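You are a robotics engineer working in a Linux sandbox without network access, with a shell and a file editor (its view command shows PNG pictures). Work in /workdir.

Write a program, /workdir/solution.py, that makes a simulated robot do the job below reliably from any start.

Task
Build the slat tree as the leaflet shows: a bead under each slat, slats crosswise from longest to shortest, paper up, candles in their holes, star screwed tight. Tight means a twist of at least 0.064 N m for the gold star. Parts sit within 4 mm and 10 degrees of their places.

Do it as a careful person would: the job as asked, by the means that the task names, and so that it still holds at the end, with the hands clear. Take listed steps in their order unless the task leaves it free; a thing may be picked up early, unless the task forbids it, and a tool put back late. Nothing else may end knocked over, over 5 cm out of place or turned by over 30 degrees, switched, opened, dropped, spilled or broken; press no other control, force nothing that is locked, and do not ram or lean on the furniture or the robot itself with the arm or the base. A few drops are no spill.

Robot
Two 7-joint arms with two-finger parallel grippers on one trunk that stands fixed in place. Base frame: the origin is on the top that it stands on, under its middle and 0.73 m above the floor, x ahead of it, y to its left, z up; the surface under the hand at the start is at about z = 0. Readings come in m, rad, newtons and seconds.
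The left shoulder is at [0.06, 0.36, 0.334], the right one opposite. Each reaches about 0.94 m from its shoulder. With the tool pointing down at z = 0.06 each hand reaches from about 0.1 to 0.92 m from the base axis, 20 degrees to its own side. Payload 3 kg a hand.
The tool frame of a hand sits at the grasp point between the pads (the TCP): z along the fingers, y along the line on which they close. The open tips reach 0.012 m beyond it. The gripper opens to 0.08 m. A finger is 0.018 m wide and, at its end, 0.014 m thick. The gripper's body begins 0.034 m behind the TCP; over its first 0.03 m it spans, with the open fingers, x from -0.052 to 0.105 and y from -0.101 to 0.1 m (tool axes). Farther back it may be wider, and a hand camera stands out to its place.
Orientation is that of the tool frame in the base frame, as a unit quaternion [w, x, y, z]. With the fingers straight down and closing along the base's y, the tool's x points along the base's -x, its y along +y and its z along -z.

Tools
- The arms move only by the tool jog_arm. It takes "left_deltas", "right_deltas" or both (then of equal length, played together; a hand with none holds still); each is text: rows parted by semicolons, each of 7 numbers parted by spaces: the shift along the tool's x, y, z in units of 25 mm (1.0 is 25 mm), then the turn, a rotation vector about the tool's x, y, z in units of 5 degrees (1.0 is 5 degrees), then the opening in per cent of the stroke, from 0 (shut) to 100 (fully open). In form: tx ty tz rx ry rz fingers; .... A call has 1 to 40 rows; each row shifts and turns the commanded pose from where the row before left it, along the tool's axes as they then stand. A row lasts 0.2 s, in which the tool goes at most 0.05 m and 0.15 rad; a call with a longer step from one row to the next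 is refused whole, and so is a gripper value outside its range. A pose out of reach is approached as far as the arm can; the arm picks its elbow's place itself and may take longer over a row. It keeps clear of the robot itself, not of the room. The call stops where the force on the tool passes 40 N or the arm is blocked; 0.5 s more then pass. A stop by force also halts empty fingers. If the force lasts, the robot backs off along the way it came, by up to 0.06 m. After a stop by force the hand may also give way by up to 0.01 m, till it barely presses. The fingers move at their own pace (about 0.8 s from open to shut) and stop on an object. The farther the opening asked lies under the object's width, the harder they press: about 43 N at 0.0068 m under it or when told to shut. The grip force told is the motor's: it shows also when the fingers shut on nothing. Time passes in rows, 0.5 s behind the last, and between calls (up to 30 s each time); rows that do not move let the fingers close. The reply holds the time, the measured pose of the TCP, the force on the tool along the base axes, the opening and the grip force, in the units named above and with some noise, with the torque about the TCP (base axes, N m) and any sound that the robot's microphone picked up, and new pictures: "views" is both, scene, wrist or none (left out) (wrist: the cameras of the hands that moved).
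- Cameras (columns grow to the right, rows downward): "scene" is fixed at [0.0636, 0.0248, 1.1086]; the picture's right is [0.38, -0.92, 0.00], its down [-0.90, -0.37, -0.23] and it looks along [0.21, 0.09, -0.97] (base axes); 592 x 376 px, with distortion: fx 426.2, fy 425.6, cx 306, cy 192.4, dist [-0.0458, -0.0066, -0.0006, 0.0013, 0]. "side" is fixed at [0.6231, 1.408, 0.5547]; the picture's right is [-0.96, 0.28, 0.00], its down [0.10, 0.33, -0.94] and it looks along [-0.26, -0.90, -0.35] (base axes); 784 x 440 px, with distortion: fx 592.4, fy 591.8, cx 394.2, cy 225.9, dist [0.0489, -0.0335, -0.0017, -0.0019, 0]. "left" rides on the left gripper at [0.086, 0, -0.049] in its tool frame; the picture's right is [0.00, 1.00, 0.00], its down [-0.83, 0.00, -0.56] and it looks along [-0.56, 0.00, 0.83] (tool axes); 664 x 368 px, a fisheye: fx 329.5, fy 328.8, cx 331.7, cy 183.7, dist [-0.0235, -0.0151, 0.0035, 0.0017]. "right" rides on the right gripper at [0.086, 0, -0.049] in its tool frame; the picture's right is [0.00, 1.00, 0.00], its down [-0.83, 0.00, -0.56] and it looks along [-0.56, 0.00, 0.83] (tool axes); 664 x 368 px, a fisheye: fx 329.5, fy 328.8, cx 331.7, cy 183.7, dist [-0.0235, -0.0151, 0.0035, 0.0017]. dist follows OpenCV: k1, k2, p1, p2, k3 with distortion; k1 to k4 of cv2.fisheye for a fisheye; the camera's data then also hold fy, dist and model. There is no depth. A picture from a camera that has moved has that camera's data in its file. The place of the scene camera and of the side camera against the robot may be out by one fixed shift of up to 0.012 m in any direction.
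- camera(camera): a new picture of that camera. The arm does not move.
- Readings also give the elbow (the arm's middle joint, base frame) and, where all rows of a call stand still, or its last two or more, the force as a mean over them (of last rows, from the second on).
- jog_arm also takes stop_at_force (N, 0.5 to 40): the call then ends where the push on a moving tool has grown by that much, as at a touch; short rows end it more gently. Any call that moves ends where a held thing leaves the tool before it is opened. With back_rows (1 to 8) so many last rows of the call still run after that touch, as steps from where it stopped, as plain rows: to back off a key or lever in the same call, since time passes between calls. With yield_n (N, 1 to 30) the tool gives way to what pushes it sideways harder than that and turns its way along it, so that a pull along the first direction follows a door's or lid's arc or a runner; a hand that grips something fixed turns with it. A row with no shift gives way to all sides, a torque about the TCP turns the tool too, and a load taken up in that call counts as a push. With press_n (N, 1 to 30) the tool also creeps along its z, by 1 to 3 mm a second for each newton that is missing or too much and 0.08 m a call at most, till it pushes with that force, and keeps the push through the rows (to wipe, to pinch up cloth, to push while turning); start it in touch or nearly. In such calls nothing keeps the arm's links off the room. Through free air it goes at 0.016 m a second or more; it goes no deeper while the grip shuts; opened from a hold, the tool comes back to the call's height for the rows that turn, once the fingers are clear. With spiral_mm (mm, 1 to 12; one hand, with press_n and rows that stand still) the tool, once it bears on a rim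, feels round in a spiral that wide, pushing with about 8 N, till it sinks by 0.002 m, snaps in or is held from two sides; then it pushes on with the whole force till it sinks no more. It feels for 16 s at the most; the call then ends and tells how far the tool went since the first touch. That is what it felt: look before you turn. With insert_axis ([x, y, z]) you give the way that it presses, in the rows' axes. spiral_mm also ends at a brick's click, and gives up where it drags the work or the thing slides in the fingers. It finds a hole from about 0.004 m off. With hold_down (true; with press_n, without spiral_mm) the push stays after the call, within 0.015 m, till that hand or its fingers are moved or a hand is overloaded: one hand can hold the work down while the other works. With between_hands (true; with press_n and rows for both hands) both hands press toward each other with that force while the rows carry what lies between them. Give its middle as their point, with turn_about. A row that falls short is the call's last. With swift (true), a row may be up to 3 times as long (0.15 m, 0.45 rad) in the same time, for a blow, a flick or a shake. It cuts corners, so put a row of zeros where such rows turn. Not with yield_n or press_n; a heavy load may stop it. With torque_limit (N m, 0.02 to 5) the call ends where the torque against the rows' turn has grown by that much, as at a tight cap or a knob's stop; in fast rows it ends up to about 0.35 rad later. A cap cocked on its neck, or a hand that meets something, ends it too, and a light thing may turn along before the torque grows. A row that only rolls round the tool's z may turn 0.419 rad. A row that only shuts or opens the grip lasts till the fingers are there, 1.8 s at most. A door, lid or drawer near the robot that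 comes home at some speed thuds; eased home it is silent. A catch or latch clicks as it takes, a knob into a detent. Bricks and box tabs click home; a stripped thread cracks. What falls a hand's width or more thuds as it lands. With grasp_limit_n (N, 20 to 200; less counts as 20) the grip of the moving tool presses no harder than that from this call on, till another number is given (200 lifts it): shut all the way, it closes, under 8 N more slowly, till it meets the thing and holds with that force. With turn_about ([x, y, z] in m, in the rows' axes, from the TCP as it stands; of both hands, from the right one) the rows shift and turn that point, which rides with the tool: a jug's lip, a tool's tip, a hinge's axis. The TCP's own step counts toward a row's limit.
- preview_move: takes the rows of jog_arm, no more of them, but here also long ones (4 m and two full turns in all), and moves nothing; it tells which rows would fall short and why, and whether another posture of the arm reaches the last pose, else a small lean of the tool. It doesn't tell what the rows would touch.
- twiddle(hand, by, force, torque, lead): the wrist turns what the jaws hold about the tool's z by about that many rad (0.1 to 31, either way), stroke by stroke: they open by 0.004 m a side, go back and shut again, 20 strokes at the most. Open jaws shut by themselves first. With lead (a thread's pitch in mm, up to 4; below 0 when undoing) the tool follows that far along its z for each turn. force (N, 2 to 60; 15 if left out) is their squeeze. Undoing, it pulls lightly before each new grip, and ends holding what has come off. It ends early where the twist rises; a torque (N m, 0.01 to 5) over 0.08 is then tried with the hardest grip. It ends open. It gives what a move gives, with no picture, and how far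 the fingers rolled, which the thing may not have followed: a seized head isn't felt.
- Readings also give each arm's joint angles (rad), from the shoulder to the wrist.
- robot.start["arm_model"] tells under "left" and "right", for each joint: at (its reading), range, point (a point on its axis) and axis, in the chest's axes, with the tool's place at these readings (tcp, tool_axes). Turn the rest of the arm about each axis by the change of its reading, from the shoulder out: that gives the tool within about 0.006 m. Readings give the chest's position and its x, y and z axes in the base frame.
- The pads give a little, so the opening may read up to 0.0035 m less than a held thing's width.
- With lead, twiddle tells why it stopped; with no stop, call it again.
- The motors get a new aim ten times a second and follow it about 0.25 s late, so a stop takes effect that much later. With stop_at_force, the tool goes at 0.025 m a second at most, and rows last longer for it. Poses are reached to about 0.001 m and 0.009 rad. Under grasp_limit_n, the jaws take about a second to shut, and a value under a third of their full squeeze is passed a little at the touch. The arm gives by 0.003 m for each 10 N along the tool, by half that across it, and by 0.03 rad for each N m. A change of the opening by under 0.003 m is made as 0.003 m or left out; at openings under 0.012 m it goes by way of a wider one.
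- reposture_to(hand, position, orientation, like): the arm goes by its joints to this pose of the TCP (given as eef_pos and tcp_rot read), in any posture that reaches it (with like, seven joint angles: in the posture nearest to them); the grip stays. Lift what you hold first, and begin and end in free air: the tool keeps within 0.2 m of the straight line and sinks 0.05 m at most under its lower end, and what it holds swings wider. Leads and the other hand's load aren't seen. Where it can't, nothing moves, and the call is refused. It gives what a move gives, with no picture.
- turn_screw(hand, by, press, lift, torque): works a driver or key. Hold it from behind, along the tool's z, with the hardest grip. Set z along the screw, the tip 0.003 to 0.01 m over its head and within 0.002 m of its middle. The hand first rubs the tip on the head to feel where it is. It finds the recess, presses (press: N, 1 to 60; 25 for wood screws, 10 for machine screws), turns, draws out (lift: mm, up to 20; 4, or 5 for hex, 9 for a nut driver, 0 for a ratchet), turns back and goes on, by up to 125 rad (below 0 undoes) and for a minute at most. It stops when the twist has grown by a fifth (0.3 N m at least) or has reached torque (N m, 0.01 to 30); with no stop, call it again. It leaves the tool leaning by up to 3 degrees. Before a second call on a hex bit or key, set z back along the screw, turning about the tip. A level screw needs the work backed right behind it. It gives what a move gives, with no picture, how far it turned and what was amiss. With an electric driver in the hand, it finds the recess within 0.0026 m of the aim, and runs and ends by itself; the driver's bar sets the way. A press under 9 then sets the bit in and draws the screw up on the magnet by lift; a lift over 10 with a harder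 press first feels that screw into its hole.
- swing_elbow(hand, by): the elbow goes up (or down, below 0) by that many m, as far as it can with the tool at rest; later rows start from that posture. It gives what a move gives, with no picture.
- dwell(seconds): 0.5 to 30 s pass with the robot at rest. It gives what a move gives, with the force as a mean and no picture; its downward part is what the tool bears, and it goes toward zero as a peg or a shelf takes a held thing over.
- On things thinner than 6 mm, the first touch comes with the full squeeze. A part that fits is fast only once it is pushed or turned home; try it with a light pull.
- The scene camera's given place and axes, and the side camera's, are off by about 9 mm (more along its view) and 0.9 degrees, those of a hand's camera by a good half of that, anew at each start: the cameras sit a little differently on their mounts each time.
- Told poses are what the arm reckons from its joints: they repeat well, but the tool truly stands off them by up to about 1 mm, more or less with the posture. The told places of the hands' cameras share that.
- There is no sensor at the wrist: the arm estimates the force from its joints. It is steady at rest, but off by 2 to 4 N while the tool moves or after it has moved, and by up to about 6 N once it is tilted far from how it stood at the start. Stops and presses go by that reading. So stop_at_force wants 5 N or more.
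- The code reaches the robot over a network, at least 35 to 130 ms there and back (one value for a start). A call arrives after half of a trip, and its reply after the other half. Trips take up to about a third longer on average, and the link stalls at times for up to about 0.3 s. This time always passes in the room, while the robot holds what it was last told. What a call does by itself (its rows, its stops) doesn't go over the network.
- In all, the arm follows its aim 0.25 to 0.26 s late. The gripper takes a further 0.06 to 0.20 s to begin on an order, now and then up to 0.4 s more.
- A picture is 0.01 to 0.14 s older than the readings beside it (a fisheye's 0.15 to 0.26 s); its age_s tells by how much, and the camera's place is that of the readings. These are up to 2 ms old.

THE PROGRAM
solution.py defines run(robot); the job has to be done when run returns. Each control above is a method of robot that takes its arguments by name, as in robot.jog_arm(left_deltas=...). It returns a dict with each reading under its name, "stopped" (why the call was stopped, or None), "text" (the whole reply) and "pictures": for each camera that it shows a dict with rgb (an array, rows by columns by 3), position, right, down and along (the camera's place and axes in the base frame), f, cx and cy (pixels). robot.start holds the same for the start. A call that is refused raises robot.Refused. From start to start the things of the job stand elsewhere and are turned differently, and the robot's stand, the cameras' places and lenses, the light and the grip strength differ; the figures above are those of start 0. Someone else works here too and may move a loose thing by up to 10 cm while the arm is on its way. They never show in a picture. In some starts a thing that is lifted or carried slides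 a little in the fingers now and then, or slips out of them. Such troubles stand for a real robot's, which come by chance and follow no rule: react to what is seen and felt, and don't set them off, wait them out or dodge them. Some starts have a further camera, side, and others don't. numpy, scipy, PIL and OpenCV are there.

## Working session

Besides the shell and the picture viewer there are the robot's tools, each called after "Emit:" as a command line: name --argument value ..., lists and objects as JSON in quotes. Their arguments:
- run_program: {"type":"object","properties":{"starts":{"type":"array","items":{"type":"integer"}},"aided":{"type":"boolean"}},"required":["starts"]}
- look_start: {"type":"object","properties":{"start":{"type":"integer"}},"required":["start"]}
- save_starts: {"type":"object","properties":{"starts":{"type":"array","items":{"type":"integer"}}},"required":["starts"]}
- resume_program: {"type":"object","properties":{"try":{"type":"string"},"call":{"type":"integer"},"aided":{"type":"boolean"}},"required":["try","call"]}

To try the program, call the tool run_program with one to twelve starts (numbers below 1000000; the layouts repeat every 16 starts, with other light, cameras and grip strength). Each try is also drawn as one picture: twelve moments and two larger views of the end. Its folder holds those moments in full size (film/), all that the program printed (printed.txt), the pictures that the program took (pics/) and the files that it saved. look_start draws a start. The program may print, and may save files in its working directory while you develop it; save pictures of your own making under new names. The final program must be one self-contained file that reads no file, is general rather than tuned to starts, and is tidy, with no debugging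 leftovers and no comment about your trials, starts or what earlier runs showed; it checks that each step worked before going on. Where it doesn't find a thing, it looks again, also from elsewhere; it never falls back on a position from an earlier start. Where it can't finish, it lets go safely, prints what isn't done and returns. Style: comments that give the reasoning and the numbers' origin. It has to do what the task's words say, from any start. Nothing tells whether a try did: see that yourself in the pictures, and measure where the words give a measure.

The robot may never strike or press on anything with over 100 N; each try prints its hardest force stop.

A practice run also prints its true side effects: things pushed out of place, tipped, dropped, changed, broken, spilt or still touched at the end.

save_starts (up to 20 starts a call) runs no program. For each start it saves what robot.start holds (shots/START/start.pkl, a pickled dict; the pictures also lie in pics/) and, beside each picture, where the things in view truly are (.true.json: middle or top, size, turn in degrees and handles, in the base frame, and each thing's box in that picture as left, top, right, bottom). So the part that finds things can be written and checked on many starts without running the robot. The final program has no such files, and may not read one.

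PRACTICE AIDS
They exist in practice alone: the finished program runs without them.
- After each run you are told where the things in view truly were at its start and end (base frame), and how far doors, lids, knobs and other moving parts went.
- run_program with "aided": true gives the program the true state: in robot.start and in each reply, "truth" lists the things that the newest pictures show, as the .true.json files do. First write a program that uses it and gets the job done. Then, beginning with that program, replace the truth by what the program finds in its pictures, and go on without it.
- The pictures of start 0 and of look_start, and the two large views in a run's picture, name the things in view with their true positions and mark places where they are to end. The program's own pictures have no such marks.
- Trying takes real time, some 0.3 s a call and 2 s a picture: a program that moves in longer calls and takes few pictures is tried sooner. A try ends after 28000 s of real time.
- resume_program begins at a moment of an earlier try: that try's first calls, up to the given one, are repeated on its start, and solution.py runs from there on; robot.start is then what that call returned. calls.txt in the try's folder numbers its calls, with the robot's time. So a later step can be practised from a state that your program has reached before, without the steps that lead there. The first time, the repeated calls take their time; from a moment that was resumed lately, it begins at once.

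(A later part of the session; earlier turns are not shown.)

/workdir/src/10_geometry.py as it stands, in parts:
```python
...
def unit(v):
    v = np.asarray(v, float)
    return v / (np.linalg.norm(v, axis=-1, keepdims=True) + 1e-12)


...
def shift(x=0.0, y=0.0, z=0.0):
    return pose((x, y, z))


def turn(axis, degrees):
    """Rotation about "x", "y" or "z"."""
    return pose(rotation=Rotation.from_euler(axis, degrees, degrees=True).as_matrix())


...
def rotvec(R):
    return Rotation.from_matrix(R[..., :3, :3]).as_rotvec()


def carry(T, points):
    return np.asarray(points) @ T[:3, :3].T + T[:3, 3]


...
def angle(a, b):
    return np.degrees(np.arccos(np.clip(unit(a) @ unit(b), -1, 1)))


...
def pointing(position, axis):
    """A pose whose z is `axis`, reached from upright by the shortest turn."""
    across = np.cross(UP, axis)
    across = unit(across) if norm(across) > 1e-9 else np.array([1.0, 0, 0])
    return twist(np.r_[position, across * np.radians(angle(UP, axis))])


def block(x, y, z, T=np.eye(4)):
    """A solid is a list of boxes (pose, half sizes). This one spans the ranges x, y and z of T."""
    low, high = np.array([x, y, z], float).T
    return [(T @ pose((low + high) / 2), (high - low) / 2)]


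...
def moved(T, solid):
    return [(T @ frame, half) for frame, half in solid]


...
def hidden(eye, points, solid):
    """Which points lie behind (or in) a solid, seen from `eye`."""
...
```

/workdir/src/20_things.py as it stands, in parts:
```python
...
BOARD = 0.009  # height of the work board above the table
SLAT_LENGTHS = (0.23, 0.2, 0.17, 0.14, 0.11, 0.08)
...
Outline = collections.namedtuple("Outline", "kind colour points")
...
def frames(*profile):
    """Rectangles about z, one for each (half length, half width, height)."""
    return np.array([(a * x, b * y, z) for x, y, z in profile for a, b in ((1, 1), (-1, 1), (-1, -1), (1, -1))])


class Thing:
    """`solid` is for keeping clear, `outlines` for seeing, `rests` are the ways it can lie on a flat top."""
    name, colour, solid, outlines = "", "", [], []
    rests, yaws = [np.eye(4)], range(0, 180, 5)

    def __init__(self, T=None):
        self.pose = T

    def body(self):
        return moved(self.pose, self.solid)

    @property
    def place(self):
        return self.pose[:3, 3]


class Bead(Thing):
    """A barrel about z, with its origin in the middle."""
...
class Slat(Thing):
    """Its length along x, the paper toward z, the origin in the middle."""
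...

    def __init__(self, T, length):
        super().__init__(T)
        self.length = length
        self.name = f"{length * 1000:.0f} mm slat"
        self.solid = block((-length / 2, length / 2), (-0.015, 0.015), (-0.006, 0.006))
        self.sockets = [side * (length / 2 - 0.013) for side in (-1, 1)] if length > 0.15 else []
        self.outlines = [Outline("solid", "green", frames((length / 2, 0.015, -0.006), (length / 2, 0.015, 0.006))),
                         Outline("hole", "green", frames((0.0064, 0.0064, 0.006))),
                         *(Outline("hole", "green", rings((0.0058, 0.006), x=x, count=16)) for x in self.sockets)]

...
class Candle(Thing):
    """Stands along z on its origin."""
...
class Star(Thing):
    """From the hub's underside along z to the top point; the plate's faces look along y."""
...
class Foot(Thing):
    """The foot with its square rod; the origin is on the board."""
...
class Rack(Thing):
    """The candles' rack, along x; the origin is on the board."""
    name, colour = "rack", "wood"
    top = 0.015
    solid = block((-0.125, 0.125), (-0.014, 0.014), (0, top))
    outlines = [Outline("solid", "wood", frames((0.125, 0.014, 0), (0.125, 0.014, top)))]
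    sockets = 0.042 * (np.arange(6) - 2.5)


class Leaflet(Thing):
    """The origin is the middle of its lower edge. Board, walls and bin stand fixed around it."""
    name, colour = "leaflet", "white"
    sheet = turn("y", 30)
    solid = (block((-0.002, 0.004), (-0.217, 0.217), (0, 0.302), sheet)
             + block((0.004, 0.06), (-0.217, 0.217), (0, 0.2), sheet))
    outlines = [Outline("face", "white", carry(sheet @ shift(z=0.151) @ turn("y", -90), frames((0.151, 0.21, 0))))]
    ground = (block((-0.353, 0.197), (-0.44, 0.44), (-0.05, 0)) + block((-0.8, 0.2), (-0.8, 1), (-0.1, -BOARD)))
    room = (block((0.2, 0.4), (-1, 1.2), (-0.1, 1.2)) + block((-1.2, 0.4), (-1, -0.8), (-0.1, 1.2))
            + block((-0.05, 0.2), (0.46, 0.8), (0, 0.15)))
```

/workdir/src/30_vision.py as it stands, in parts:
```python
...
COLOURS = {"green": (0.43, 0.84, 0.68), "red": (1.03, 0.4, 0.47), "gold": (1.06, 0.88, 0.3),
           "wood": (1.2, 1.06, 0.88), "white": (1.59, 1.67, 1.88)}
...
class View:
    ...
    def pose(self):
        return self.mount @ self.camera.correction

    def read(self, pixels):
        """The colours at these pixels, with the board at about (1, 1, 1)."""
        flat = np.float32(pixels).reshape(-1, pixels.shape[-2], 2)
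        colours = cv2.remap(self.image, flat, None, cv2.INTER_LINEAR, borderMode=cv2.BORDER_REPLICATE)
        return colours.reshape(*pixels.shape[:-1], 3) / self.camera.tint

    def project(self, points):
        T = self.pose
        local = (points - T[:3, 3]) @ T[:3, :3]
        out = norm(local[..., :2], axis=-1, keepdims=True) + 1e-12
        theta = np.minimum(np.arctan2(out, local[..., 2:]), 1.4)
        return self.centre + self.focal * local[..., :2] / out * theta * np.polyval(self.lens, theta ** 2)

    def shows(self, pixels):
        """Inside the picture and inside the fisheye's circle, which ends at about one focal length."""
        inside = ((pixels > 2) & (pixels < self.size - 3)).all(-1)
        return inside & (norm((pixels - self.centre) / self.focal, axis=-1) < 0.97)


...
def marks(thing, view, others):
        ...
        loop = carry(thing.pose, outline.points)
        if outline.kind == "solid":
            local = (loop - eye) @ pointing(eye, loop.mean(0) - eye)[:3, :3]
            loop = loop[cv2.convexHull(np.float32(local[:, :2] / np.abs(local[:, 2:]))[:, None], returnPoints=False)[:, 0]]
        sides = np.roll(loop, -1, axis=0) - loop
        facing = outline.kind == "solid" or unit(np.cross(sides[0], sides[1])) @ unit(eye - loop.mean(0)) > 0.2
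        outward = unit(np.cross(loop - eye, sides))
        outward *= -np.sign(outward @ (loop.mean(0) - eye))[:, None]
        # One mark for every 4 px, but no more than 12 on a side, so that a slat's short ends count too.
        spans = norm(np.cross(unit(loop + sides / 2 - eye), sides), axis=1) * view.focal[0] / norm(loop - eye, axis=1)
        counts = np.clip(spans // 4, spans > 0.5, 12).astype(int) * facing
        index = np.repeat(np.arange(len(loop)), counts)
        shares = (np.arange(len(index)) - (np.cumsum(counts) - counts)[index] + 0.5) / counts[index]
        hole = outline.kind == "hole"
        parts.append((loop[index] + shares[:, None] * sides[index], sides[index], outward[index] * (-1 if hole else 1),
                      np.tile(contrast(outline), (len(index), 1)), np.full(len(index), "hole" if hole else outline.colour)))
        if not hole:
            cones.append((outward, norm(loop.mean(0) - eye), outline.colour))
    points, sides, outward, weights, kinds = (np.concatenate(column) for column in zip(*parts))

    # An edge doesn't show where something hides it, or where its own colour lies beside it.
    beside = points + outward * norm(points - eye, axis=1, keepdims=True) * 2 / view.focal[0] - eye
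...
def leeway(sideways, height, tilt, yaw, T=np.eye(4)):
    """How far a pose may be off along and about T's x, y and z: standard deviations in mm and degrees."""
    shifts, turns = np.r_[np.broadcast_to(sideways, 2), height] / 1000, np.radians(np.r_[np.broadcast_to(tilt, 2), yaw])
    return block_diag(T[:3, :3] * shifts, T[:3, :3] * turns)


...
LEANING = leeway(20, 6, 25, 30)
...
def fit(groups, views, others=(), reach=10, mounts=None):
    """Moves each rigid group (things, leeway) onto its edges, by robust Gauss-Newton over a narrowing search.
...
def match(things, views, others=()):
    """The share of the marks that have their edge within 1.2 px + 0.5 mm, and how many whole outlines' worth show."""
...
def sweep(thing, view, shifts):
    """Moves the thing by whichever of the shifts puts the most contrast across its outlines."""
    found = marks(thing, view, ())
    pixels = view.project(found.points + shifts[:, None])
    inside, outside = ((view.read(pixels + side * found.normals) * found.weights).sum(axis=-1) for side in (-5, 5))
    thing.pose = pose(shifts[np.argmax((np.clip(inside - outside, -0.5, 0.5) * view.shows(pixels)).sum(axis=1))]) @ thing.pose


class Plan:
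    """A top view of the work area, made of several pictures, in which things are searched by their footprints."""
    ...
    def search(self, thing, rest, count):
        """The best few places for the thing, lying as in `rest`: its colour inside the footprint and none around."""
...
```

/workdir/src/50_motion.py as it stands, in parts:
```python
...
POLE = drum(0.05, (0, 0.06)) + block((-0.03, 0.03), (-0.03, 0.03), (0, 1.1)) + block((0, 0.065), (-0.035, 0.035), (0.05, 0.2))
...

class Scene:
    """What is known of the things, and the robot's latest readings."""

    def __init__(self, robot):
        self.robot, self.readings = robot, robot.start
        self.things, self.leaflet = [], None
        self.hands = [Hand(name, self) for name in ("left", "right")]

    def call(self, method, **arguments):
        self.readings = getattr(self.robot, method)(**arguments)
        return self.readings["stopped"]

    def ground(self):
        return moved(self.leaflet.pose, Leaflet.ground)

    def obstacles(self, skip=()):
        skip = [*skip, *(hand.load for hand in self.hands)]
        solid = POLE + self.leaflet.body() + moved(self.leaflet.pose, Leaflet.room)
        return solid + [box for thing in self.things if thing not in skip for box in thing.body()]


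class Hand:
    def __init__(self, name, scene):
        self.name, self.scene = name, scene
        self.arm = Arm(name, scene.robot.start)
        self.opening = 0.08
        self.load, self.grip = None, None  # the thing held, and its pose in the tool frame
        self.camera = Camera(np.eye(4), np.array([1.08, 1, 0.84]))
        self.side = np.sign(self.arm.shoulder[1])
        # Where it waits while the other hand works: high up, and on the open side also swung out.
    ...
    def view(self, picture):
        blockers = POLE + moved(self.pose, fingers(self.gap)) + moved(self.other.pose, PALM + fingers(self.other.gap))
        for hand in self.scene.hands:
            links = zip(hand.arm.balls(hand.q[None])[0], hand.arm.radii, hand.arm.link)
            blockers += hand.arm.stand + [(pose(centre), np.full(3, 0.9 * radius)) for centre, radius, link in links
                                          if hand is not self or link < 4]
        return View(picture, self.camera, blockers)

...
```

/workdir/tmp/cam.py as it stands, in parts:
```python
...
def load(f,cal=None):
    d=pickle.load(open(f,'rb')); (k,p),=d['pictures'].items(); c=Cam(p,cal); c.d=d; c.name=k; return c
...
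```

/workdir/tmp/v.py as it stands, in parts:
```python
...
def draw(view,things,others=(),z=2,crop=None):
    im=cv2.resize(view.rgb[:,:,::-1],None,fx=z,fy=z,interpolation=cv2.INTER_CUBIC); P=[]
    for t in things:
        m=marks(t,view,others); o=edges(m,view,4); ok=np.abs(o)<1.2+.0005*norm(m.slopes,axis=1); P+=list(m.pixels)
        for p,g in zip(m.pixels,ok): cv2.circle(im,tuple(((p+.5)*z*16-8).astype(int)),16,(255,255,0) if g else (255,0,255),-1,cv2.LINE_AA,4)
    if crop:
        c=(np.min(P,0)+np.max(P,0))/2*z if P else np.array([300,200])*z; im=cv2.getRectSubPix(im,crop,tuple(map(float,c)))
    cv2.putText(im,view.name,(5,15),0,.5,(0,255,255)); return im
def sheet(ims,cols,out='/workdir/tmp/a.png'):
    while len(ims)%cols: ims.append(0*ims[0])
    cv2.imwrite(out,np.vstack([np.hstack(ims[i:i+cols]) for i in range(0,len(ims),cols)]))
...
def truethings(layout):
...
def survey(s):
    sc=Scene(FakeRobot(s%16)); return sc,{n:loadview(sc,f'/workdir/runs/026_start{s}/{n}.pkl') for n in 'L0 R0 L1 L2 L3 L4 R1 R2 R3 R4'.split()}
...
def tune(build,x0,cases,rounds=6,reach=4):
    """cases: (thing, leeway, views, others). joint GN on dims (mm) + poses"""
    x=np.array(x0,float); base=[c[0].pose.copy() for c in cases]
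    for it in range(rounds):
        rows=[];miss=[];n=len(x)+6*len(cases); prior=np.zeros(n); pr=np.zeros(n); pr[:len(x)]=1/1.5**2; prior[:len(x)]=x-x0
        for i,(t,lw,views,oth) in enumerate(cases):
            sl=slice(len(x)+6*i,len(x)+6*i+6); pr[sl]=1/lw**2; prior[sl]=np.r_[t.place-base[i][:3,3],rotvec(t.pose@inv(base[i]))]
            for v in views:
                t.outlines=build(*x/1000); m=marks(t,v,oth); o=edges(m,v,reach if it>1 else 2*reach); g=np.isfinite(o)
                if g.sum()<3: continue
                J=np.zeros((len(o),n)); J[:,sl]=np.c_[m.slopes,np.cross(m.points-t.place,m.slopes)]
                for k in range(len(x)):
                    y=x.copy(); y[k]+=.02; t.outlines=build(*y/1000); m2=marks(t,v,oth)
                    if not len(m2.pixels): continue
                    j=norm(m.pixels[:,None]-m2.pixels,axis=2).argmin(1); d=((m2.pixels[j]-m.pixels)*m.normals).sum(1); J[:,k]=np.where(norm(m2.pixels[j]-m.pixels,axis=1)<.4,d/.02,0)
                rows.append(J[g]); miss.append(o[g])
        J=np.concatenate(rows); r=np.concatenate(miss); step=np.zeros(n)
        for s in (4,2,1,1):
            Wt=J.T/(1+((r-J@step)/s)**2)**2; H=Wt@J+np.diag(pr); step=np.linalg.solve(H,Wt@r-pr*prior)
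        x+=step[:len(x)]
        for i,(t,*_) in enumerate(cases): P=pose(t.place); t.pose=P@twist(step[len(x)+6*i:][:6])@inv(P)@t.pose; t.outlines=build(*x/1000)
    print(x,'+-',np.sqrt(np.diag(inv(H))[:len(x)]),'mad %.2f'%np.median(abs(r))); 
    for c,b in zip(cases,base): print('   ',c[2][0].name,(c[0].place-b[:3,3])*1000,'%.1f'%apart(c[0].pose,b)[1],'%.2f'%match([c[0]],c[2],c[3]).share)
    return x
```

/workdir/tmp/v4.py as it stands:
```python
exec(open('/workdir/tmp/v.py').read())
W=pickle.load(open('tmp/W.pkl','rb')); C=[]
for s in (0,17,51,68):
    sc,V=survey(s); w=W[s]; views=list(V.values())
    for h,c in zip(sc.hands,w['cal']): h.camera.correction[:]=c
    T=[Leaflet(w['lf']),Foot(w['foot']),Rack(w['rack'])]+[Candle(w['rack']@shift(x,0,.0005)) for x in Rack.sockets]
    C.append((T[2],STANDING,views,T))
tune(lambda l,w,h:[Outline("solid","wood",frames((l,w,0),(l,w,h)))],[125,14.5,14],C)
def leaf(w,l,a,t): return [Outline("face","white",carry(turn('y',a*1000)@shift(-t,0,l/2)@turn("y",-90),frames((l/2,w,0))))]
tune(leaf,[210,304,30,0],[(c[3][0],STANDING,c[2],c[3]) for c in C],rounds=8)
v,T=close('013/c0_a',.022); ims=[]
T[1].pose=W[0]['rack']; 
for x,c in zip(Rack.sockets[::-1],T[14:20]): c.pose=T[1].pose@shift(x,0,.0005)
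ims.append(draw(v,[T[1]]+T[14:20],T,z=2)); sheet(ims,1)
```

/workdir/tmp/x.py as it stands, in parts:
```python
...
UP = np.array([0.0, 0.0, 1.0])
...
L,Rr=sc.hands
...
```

View /workdir/tmp/a.png

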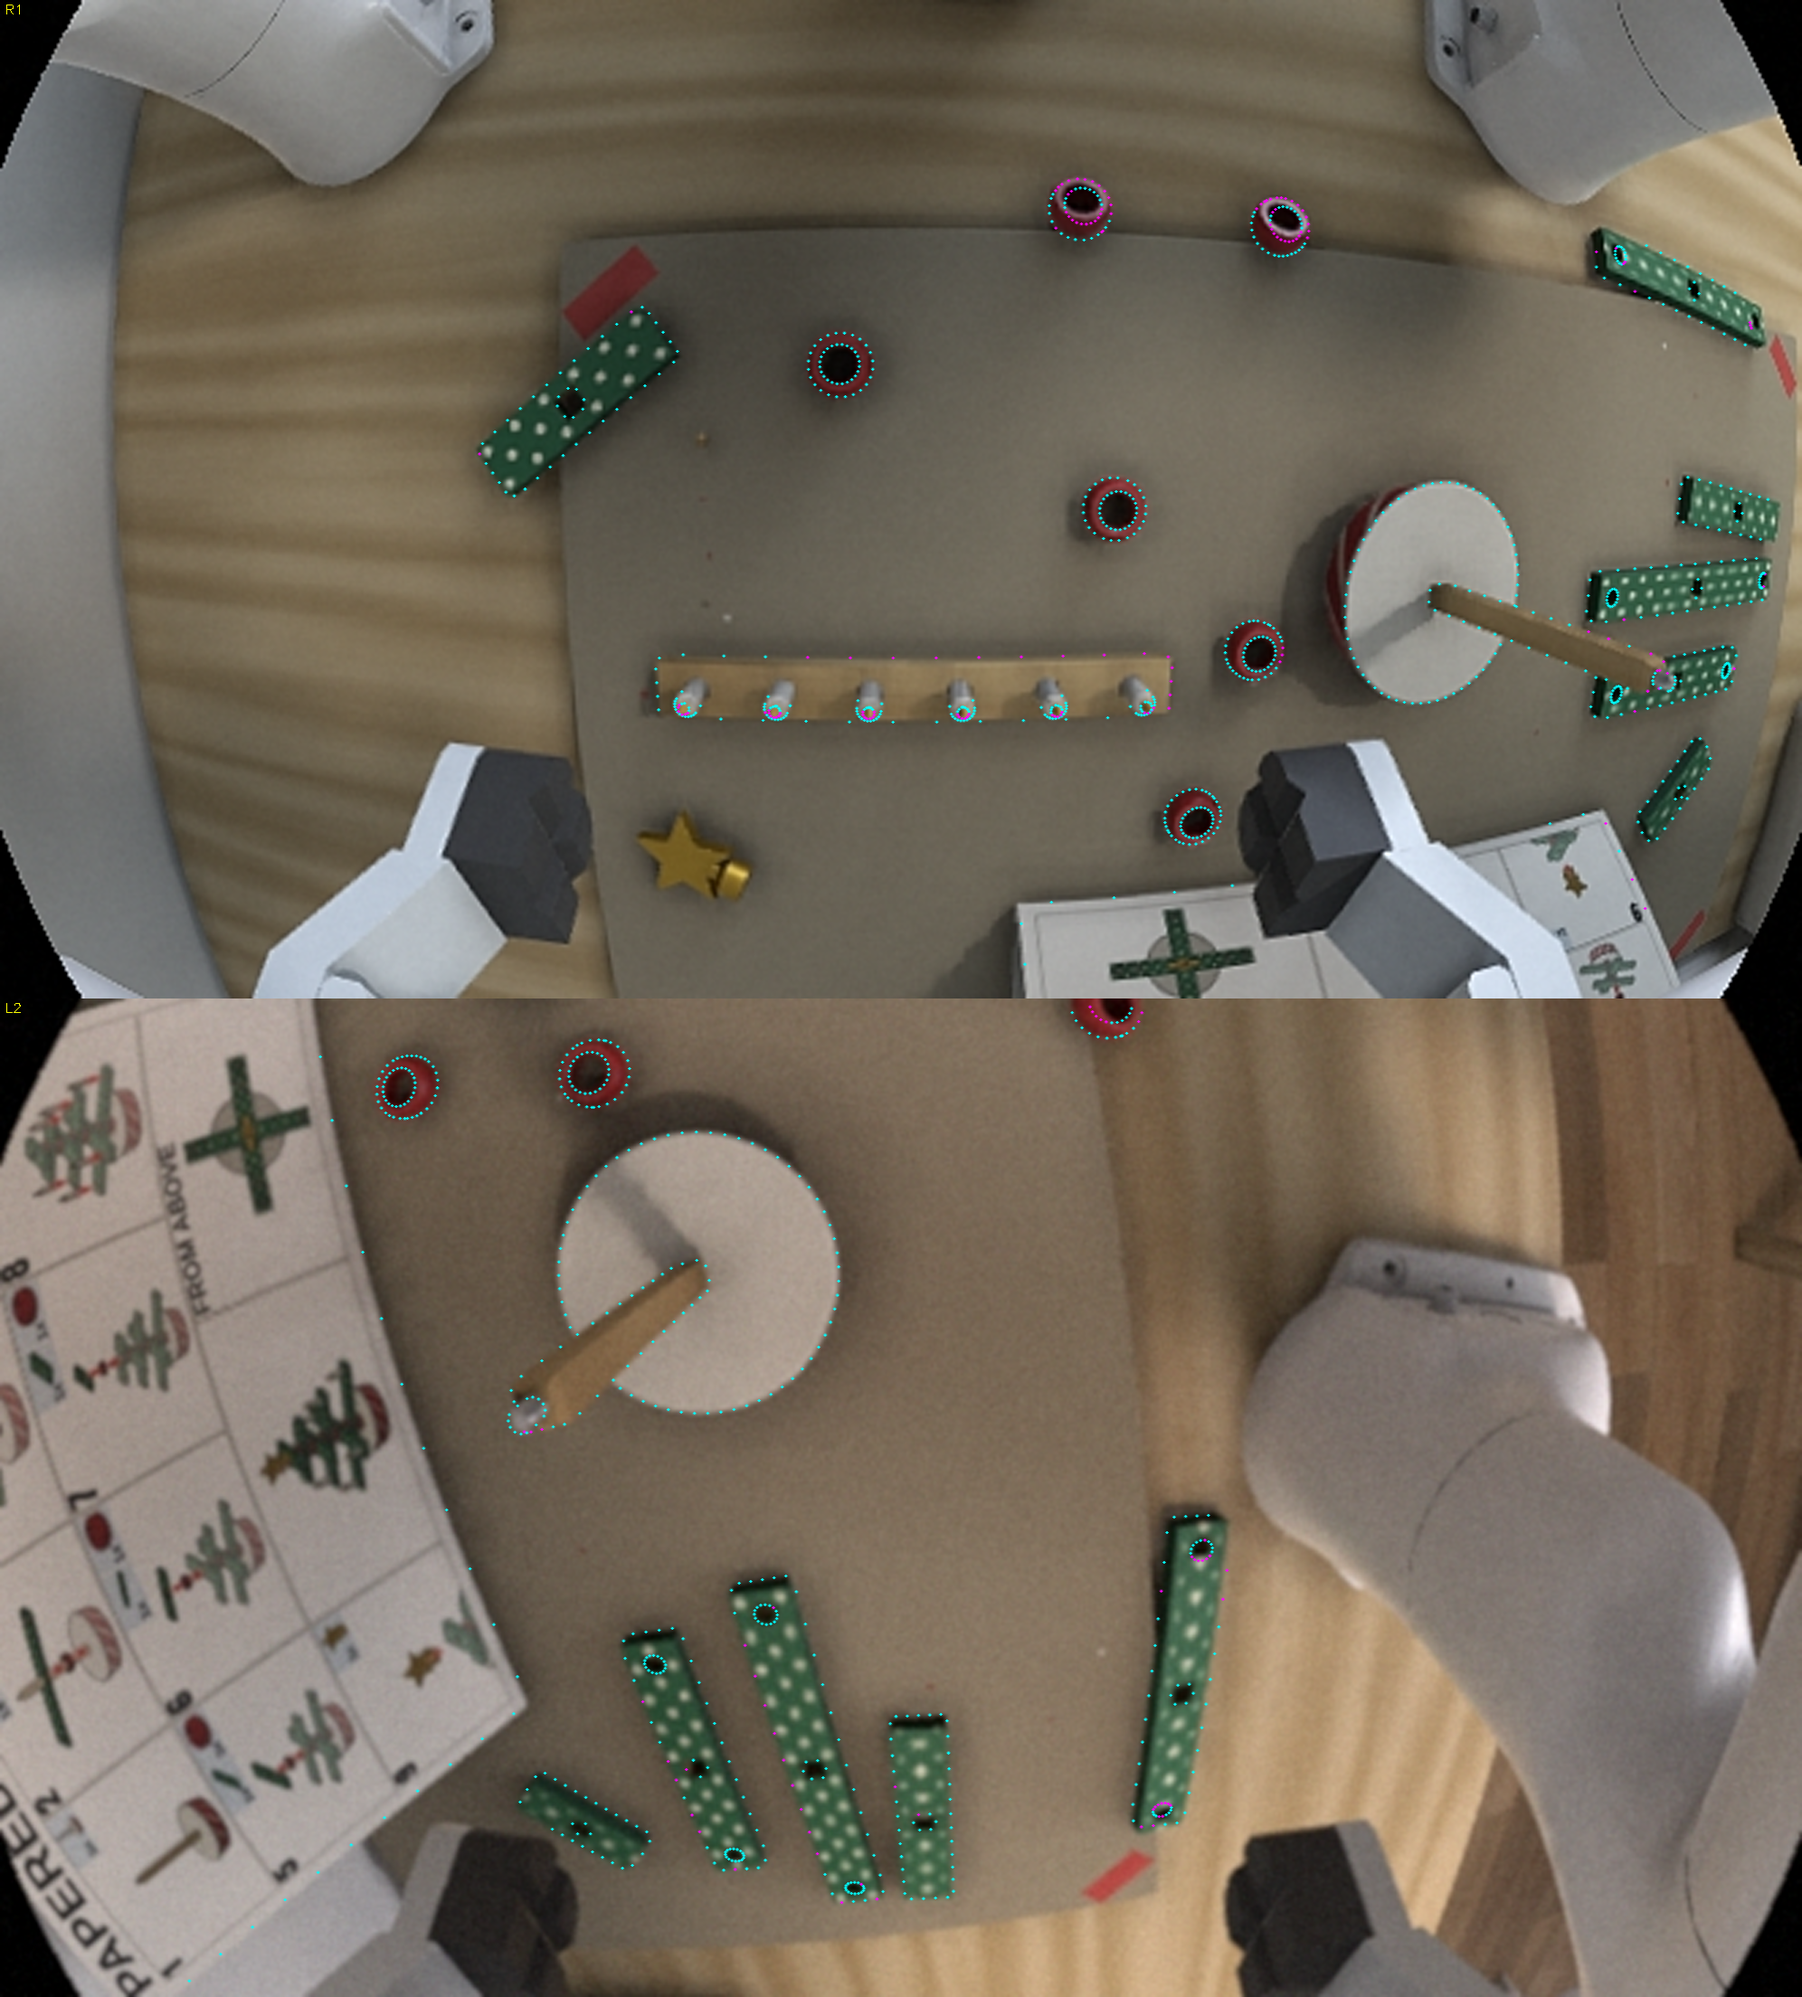

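```bash
cd /workdir && sed -i 's|pr\[sl\]=1/lw\*\*2|pr[sl]=1/np.diag(lw)**2|' tmp/v.py && python tmp/v4.py
```

```text
[125.8   14.95  10.84] +- [0.18 0.1  0.51] mad 0.48
    L0 [ 0.85 -1.51 -0.01] 0.3 0.62
    L0 [ 0.73 -1.23 -0.  ] 0.1 0.83
    L0 [ 0.95 -0.95  0.01] 0.2 0.74
    L0 [ 0.64 -1.47 -0.01] 0.2 0.67
[210.67 302.03  29.56   7.02] +- [0.11 0.34 0.18 0.72] mad 0.18
    L0 [ 3.91 -1.17  0.03] 0.2 0.99
    L0 [ 3.87 -1.56  0.02] 0.0 0.99
    L0 [4.11 1.15 0.01] 0.2 0.95
    L0 [ 3.84 -1.06  0.01] 0.1 0.99
```

```bash
cd /workdir && python - <<'E'
s=open('src/20_things.py').read()
s=s.replace('sheet = turn("y", 30)','sheet = shift(z=0.0035) @ turn("y", 29.6)').replace('frames((0.151, 0.21, 0))','frames((0.151, 0.2107, 0))').replace('0.217, 0.217','0.213, 0.213').replace('block((-0.002, 0.004), (-0.213','block((-0.001, 0.008), (-0.213')
s=s.replace('''    top = 0.015
    solid = block((-0.125, 0.125), (-0.014, 0.014), (0, top))
    outlines = [Outline("solid", "wood", frames((0.125, 0.014, 0), (0.125, 0.014, top)))]''','''    solid = block((-0.126, 0.126), (-0.015, 0.015), (0, 0.012))
    outlines = [Outline("solid", "wood", frames((0.126, 0.015, 0), (0.126, 0.015, 0.012)))]''')
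open('src/20_things.py','w').write(s)
E
python tmp/v2.py | grep foot | cut -c1-110; cat > tmp/v4.py <<'E'
exec(open('/workdir/tmp/v.py').read())
W=pickle.load(open('tmp/W.pkl','rb'))
d=np.arange(-.02,.02,.001)
for s in W:
    sc,V=survey(s); w=W[s]; res=[]
    for h,c in zip(sc.hands,w['cal']): h.camera.correction[:]=c
    for P,n in ((np.array([(-.35,y,0) for y in np.arange(-.4,.4,.02)]),(-1,0,0)),(np.array([(x,.44,0) for x in np.arange(-.3,.15,.02)]),(0,1,0)),(np.array([(x,-.44,0) for x in np.arange(-.3,.15,.02)]),(0,-1,0))):
        prof=[]
        for v in V.values():
            Q=carry(w['lf'],P[:,None]+d[:,None]*np.array(n)); e=v.pose[:3,3]; px=v.project(Q); ok=v.shows(px).all(1)&~hidden(e,Q[:,20],v.blockers)&((e-Q[:,20])@np.array(n)<0)
            if ok.any(): prof+=list(np.abs(np.gradient(v.read(px[ok]),axis=1)).sum(-1))
        res.append(d[np.median(prof,0).argmax()]*1000)
    print(s,np.round(res))
E
python tmp/v4.py
```

```text
0 [529.65 229.39   9.02] foot [-170.18    0.62   -0.14] -0.1 rack [-125.52 -265.5    -0.04] [ 1.82 -5.75  3.68
17 [529.47 280.27   9.02] foot [-170.06    0.     -0.14] 0.0 rack [-124.98 -265.24   -0.07] [ 4.64  0.78 -1.46
34 [530.17 179.22   9.02] foot [-170.36    0.25   -0.16] 1.2 rack [-125.64 -265.2    -0.06] [-3.58 -2.12 -4.06
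51 [529.58 -21.21   9.02] foot [-170.3     0.34   -0.22] -0.9 rack [-125.08 -264.86   -0.04] [-2.46 -0.51 -2.2
68 [529.41 230.53   9.01] foot [-170.01    0.12   -0.16] 0.4 rack [-124.58 -265.25   -0.04] [ 0.95  3.36  6.87
85 [527.06 179.79   9.01] foot [-169.69    0.29   -0.02] 1.1 rack [-125.36 -264.38   -0.07] [-1.06 -2.23  1.5 
102 [478.38 230.74   9.  ] foot [-169.76   -0.11   -0.03] -0.4 rack [-124.22 -264.53   -0.02] [-1.27 -3.05 -7.
119 [529.55 278.31   9.01] foot [-170.21    0.32   -0.15] 0.1 rack [-125.6  -265.23   -0.05] [-0.66  6.22  5.2
0 [-5.  0.  1.]
17 [-5.  0. -1.]
34 [-5.  0. -1.]
51 [-5.  1.  0.]
68 [-6.  0. -1.]
85 [-6. -1. -2.]
102 [-6. -1. -2.]
119 [-5. -1.  0.]
```

```bash
cd /workdir && python - <<'E'
s=open('src/20_things.py').read()
s=s.replace('block((-0.353, 0.197), (-0.44, 0.44), (-0.05, 0))','block((-0.345, 0.205), (-0.44, 0.44), (-0.05, 0))')
s=s.replace('''    def __init__(self, T, length):
        super().__init__(T)
''','''    def __init__(self, T, length):
        super().__init__(T)
''')
open('src/20_things.py','w').write(s)
s=open('src/50_motion.py').read()
a=s.index('class Scene:'); b=s.index('class Hand:')
s=s[:a]+s[b:]
open('src/50_motion.py','w').write(s)
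E
cat > src/60_scene.py <<'E'


# ---------------------------------------------------------------------------------------------
# Where things are
# ---------------------------------------------------------------------------------------------

class Scene:
    """The robot's latest readings and what is known of the things. A thing without a pose is missing."""

    def __init__(self, robot):
        self.robot, self.readings = robot, robot.start
        self.hands = [Hand(name, self) for name in ("left", "right")]
        self.leaflet, self.foot, self.rack, self.star = Leaflet(), Foot(), Rack(), Star()
        self.beads, self.candles = [Bead() for _ in range(6)], [Candle() for _ in range(6)]
        self.slats = [Slat(None, length) for length in SLAT_LENGTHS]
        self.everything = [self.foot, *self.slats, *self.beads, self.star, self.rack, *self.candles]
        self.tree = [self.foot]  # the parts that were seen in their places

    def call(self, method, **arguments):
        self.readings = getattr(self.robot, method)(**arguments)
        return self.readings["stopped"]

    def holder(self, thing):
        return next((hand for hand in self.hands if hand.load is thing), None)

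    def known(self):
        return [thing for thing in (self.leaflet, *self.everything) if thing.pose is not None]

    def missing(self):
        return [thing for thing in self.everything if thing.pose is None]

    def loose(self):
        return [thing for thing in self.known()[1:] if thing not in self.tree and not self.holder(thing)]

    def ground(self):
        return moved(self.leaflet.pose, Leaflet.ground)

    def obstacles(self, skip=()):
        things = [thing for thing in self.known() if thing not in skip and not self.holder(thing)]
        return POLE + moved(self.leaflet.pose, Leaflet.room) + [box for thing in things for box in thing.body()]

    # ----- finding things in pictures -----

    def confirm(self, things, views, spread, reach=10, share=0.55):
        """Fits a group near where it should be. If it doesn't show there, its poses stay as they were."""
        before = [thing.pose for thing in things]
        fit([(things, spread)], views, self.known(), reach)
        found = match(things, views, self.known())
        if found.share > share and found.seen > 0.2:
            return True
        for thing, T in zip(things, before):
            thing.pose = T
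        return False

    def settle(self, thing, views):
        """What lies nearly flat on board or table is taken to lie flat, which makes its place surer."""
        for ground, rest in itertools.product((BOARD, 0), thing.rests):
            for up in rest[2, :3] * np.array(thing.ups)[:, None]:
                axis = thing.pose[:3, :3] @ up
                if angle(axis, UP) < 5 and abs(thing.place[2] - ground - rest[2, 3]) < 0.002:
                    thing.pose = pose((*thing.place[:2], ground + rest[2, 3]), pointing((0, 0, 0), axis)[:3, :3].T @ thing.pose[:3, :3])
                    fit([([thing], STANDING)], views, self.known(), reach=3)
                    return STANDING
        return LEANING

    def pick_out(self, thing, seeds, views, spread):
        """Takes the seed pose from which the thing fits best, if it fits well enough."""
        best, pose_found = 0.55, None
        for thing.pose in seeds:
            fit([([thing], spread)], views, self.known())
            found = match([thing], views, self.known())
            if self.log: self.log(thing, found)
            if found.share > best and found.seen > 0.8:
                best, pose_found = found.share, thing.pose
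            if best > 0.8:
                break
        thing.pose = pose_found
        return pose_found is not None
    log = None

    def find(self, thing, views):
        thing.pose = None
        solid = self.obstacles()

        def seeds():
            for rest in thing.rests:
                height = BOARD + carry(rest, thing.outlines[0].points)[:, 2].mean()
                for T in Plan(views, self.leaflet, thing.colour, height, solid).search(thing, rest, 6):
                    for yaw in (0, 30, 60) if thing is self.foot else (0,):  # the rod is square
                        yield shift(z=BOARD) @ T @ turn("z", yaw)

        return self.pick_out(thing, seeds(), views, STANDING if thing in (self.foot, self.rack) else LEANING)
E
python - <<'E'
s=open('/workdir/src/20_things.py').read()
s=s.replace("    rests, yaws = [np.eye(4)], range(0, 180, 5)\n","    rests, yaws, ups = [np.eye(4)], range(0, 180, 5), [1]\n")
open('/workdir/src/20_things.py','w').write(s)
E
cat > tmp/v1.py <<'E'
exec(open('/workdir/tmp/v.py').read())
W=pickle.load(open('tmp/W.pkl','rb')); ims=[]
MOUNTS=leeway(6,6,.5,.5)
for s in [int(a) for a in sys.argv[1:]] or W:
    sc,V=survey(s); views=list(V.values()); t0=time.time(); L=[]
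    sc.log=lambda t,f:L.append('%s %.2f/%.1f'%(t.name[:4],*f))
    lf=sc.leaflet; lf.pose=shift(.5,.15,BOARD)
    sweep(lf,V['L0'],np.array([(x,y,0) for x in np.arange(-.1,.15,.008) for y in np.arange(-.3,.3,.008)]))
    fit([([lf],STANDING)],[V['L0']]); fit([([lf],STANDING)],views,reach=24,mounts=MOUNTS)
    sc.find(sc.foot,views); fit([([lf],STANDING),([sc.foot],STANDING)],views,sc.known(),mounts=MOUNTS)
    for t in sc.everything[1:-6]: sc.find(t,views)
    G=[([t],sc.settle(t,views) if t is not sc.foot else STANDING) for t in sc.known()[1:] if t is not sc.rack]
    fit(G,views,sc.known(),reach=4,mounts=MOUNTS)
    print(s,'%.1fs'%(time.time()-t0),'missing',[t.name for t in sc.missing()[:-6]],' '.join(L))
    print('  cal err',*[np.r_[(h.camera.correction-c)[:3,3]*1000,np.degrees(rotvec(inv(c)@h.camera.correction))] for h,c in zip(sc.hands,W[s]['cal'])])
    B,S,C=truethings(s%16); e=[]
    for t in B+S:
        f=min((x for x in sc.known() if x.name==t.name),key=lambda x:norm(x.place-t.place)); e.append('%.1f/%.0f(%d)'%(norm(f.place-t.place)*1000,angle(f.pose[:3,2],UP),t.true['tilt']))
    print('  ',*e,'star',sc.star.pose[:3,3]*1000,sc.star.pose[2,:3])
    L.clear(); x=Bead(); sc.everything.append(x); sc.find(x,views); print('   extra bead',' '.join(L))
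E
python tmp/v1.py 0 17 119
```

```text
0 12.9s missing [] foot 0.92/8.0 230  0.81/6.4 200  0.50/6.5 200  0.94/5.2 170  0.91/6.5 140  0.97/5.9 110  0.87/6.8 80 m 0.94/6.1 bead 0.99/8.1 bead 0.98/7.5 bead 0.95/9.3 bead 0.99/7.4 bead 0.62/6.3 bead 0.90/6.7 bead 0.62/6.3 bead 0.73/2.5 bead 0.92/7.5 star 0.69/6.9 star 0.34/7.0 star 0.38/6.9 star 0.36/6.9 star 0.47/7.0 star 0.47/6.7 rack 0.05/3.6 rack 0.25/3.3 rack 0.63/7.8 rack 0.47/8.1 rack 0.26/3.3 rack 0.46/7.7
  cal err [ 0.02 -0.22 -0.24 -0.03 -0.    0.03] [-0.19 -0.01  0.32  0.01  0.03  0.02]
   0.7/0(0) 1.3/27(25) 0.8/0(0) 1.0/33(29) 2.4/2(0) 1.1/0(0) 1.2/0(0) 1.0/14(13) 1.5/0(0) 1.3/0(0) 1.6/0(0) 2.2/0(0) star [ 511.42 -124.22   21.22] [-0.1   0.98 -0.15]
   extra bead bead 0.64/6.4 bead 0.37/2.1 bead 0.50/4.0 bead 0.36/3.1 bead 0.51/5.2 bead 0.40/4.4 bead 0.41/2.5 bead 0.47/3.8 bead 0.64/6.3 bead 0.35/4.0 bead 0.41/3.8 bead 0.87/0.7
17 12.5s missing [] foot 0.93/7.4 230  0.87/5.7 200  0.97/5.8 170  0.95/5.7 140  0.97/6.4 110  0.81/7.4 80 m 0.93/4.1 bead 0.98/9.0 bead 0.99/8.0 bead 0.98/7.5 bead 0.98/6.6 bead 0.95/7.9 bead 0.99/7.8 star 0.74/7.0 star 0.33/7.0 star 0.29/7.0 star 0.39/7.0 star 0.37/7.0 star 0.34/7.0 rack 0.25/3.2 rack 0.08/3.3 rack 0.80/8.5 rack 0.28/1.9 rack 0.37/1.9 rack 0.60/8.6
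  cal err [ 0.04 -0.03 -0.07 -0.   -0.01  0.  ] [ 0.05 -0.11  0.02 -0.02 -0.   -0.  ]
   0.6/0(0) 0.8/0(0) 1.0/42(42) 0.6/0(0) 0.6/0(0) 0.6/0(0) 1.0/0(0) 0.8/0(0) 1.1/0(0) 0.7/0(0) 0.8/0(0) 1.1/0(0) star [ 483.35 -150.98   21.  ] [-0.    0.99 -0.12]
   extra bead bead 0.82/2.1
119 12.3s missing [] foot 0.94/7.4 230  0.85/5.6 200  0.51/5.6 200  0.78/5.2 200  0.93/4.4 170  0.93/5.4 140  0.97/6.2 110  0.83/7.9 80 m 0.93/4.9 bead 0.99/7.0 bead 0.99/7.0 bead 0.95/8.4 bead 0.94/8.0 bead 0.90/7.0 bead 0.92/7.0 star 0.65/9.5 star 0.26/9.5 star 0.31/9.4 star 0.27/9.6 star 0.34/9.4 star 0.33/9.3 rack 0.77/8.4 rack 0.10/3.4 rack 0.21/3.2 rack 0.57/8.5 rack 0.00/2.2 rack 0.57/8.3
  cal err [ 0.14 -0.13  0.06 -0.02 -0.02  0.02] [-0.07 -0.01  0.09 -0.    0.01  0.  ]
   1.3/0(0) 1.4/0(0) 2.5/0(0) 1.7/0(0) 1.5/0(0) 1.8/37(34) 1.7/0(0) 1.7/6(5) 1.9/0(0) 1.8/0(0) 2.1/0(0) 2.0/0(0) star [326.11 132.54  21.58] [ 0.09  0.98 -0.16]
   extra bead bead 0.37/6.6 bead 0.75/2.0 bead 0.49/4.0 bead 0.41/7.0 bead 0.41/4.0 bead 0.32/2.3 bead 0.47/2.0 bead 0.49/6.7 bead 0.36/2.8 bead 0.97/1.4
```

```bash
cd /workdir && cat > tmp/v4.py <<'E'
exec(open('/workdir/tmp/v.py').read())
W=pickle.load(open('tmp/W.pkl','rb')); ims=[]
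for s in (0,119):
    sc,V=survey(s); w=W[s]; views=list(V.values())
    for h,c in zip(sc.hands,w['cal']): h.camera.correction[:]=c
    sc.leaflet.pose=w['lf']; sc.foot.pose=w['foot']; sc.rack.pose=w['rack']; sc.find(sc.star,views)
    for c,x in zip(sc.candles,Rack.sockets): c.pose=w['rack']@shift(x,0,.0005)
    print(*['%.2f'%match([c],views,sc.known()).share for c in sc.candles])
    for n in ('R0','R1','R2','R3','R4','L0'): ims.append(draw(V[n],[sc.star],sc.known(),z=5,crop=(320,280)))
    for n in ('R0','R1','R2','R3','R4','L0'): ims.append(draw(V[n],sc.candles[2:4],sc.known(),z=5,crop=(320,280)))
sheet(ims,6)
E
python tmp/v4.py
```

```text
0.60 0.66 0.69 0.69 0.70 0.69
0.70 0.72 0.75 0.72 0.70 0.69
```

View /workdir/tmp/a.png

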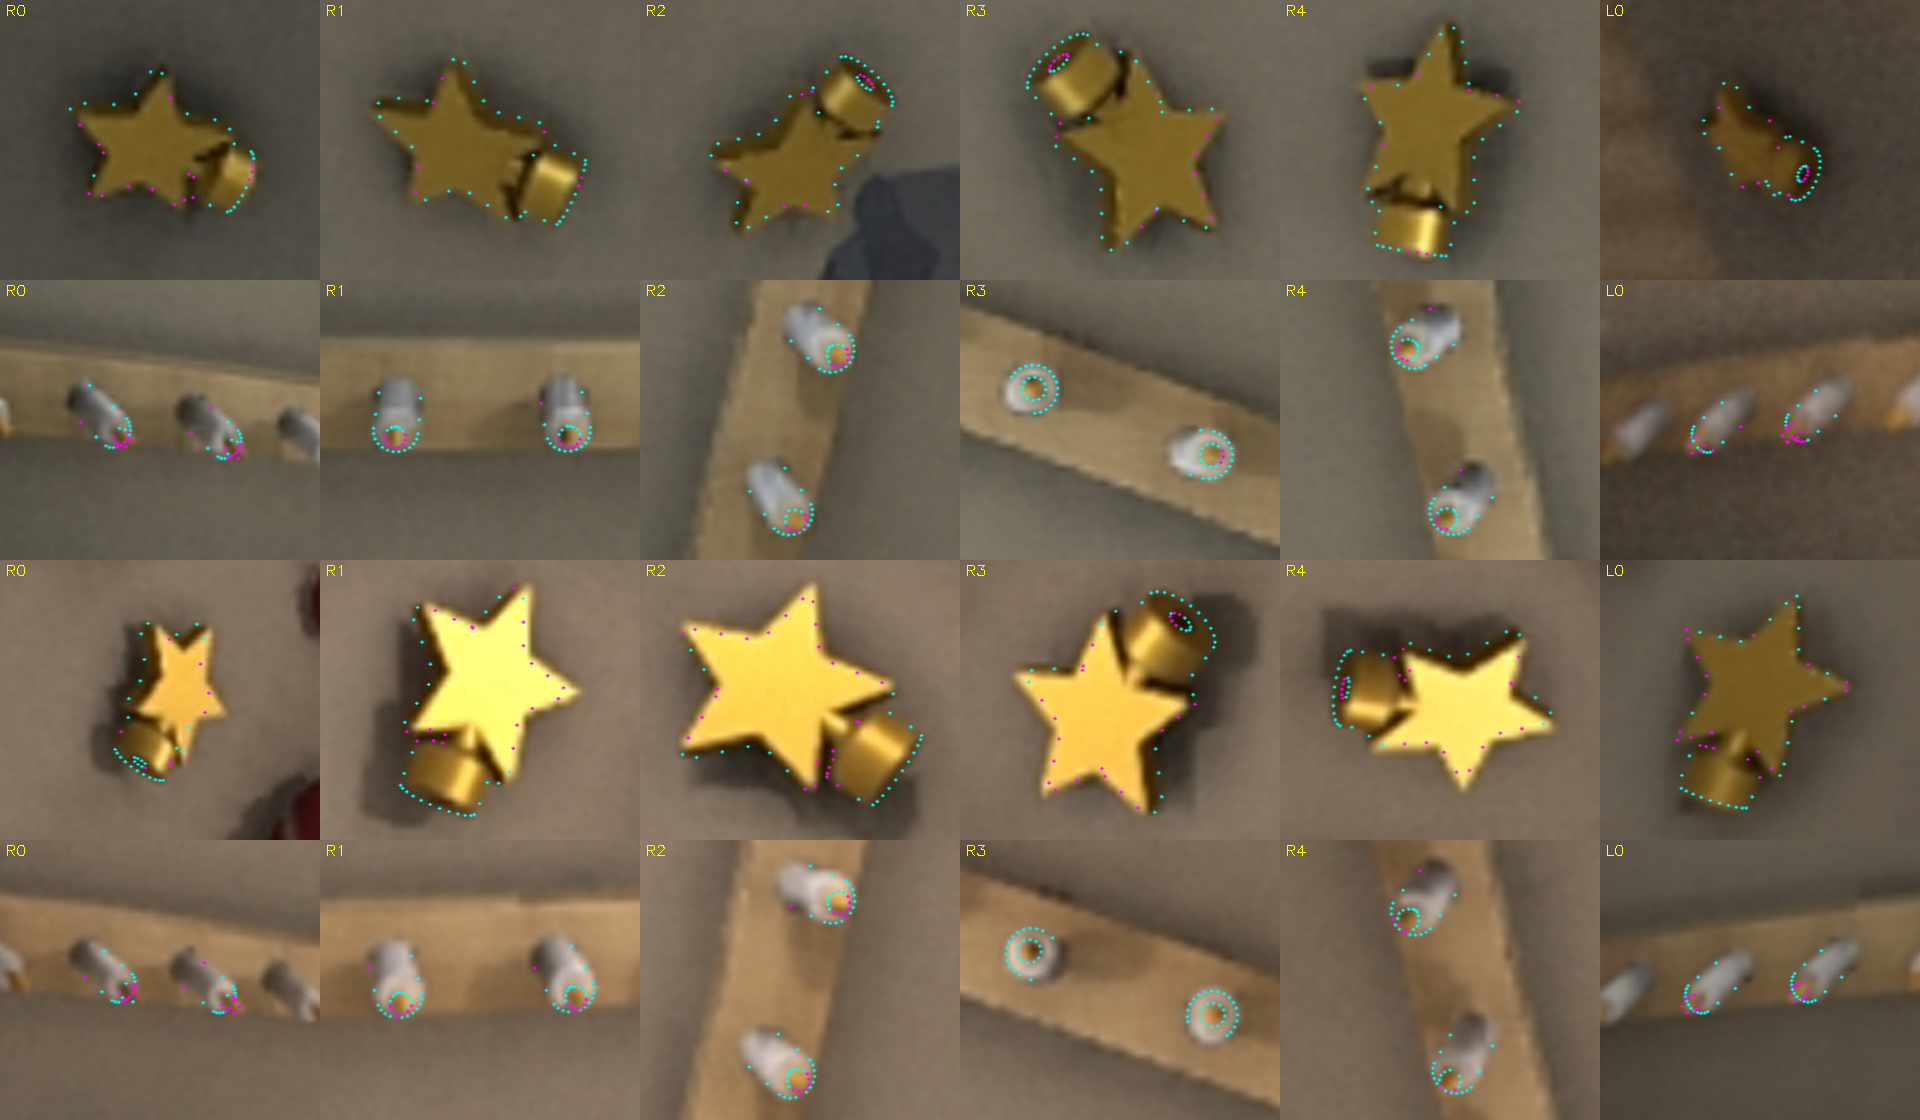

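```bash
cd /workdir && python - <<'E'
s=open('src/30_vision.py').read()
s=s.replace('''        # One mark for every 4 px, but no more than 12 on a side, so that a slat's short ends count too.
        spans = norm(np.cross(unit(loop + sides / 2 - eye), sides), axis=1) * view.focal[0] / norm(loop - eye, axis=1)
        counts = np.clip(spans // 4, spans > 0.5, 12).astype(int) * facing
        index = np.repeat(np.arange(len(loop)), counts)
        shares = (np.arange(len(index)) - (np.cumsum(counts) - counts)[index] + 0.5) / counts[index]
''','''        # One mark for every 3 px, but no more than 20 on a side, so that a slat's short ends count too.
        spans = norm(np.cross(unit(loop + sides / 2 - eye), sides), axis=1) * view.focal[0] / norm(loop - eye, axis=1)
        counts = np.cumsum(np.r_[0, np.minimum(spans / 3, 20)])
        index, shares = np.divmod(np.interp(np.arange(0.5, counts[-1] * facing), counts, np.arange(len(counts))), 1)
        index = index.astype(int)
''')
open('src/30_vision.py','w').write(s)
E
cat > tmp/v4.py <<'E'
exec(open('/workdir/tmp/v.py').read())
W=pickle.load(open('tmp/W.pkl','rb')); S={}
for s in W:
    sc,V=survey(s); w=W[s]; views=list(V.values())
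    for h,c in zip(sc.hands,w['cal']): h.camera.correction[:]=c
    sc.leaflet.pose=w['lf']; sc.foot.pose=w['foot']; sc.rack.pose=w['rack']; sc.find(sc.star,views); S[s]=sc,views
for g in ((1.06,.88,.3),(1.06,.92,.4),(1.06,.95,.48),(1.06,1,.55)):
    COLOURS['gold']=g; o=[]
    for sc,views in S.values():
        if sc.star.pose is None: o.append('-'); continue
        fit([([sc.star],LEANING)],views,sc.known()); o.append('%.2f z%.1f %.0f %.0f|'%(match([sc.star],views,sc.known()).share,sc.star.place[2]*1000,*np.degrees(sc.star.pose[2,[0,2]])))
    print(g,*o)
E
python tmp/v4.py
```

```text
(1.06, 0.88, 0.3) 0.68 z20.6 -5 -7| 0.75 z18.9 -6 -7| 0.66 z21.5 19 -11| 0.69 z22.0 -3 -10| 0.61 z21.0 -10 -8| - 0.74 z21.1 7 -8| 0.61 z21.0 5 -8|
(1.06, 0.92, 0.4) 0.79 z20.4 -3 -7| 0.80 z18.8 -6 -5| 0.79 z17.7 15 -12| 0.78 z21.4 -1 -9| 0.69 z20.4 -1 -7| - 0.80 z21.3 6 -8| 0.72 z21.0 7 -9|
(1.06, 0.95, 0.48) 0.84 z20.5 -3 -7| 0.85 z19.0 -5 -5| 0.80 z18.3 15 -12| 0.79 z20.9 -0 -7| 0.77 z20.7 0 -7| - 0.85 z21.2 5 -7| 0.75 z21.1 6 -9|
(1.06, 1, 0.55) 0.86 z20.6 -3 -7| 0.88 z19.3 -5 -5| 0.81 z18.7 16 -12| 0.86 z20.9 -0 -7| 0.79 z20.7 1 -7| - 0.88 z21.3 5 -7| 0.75 z21.6 -3 -5|
```

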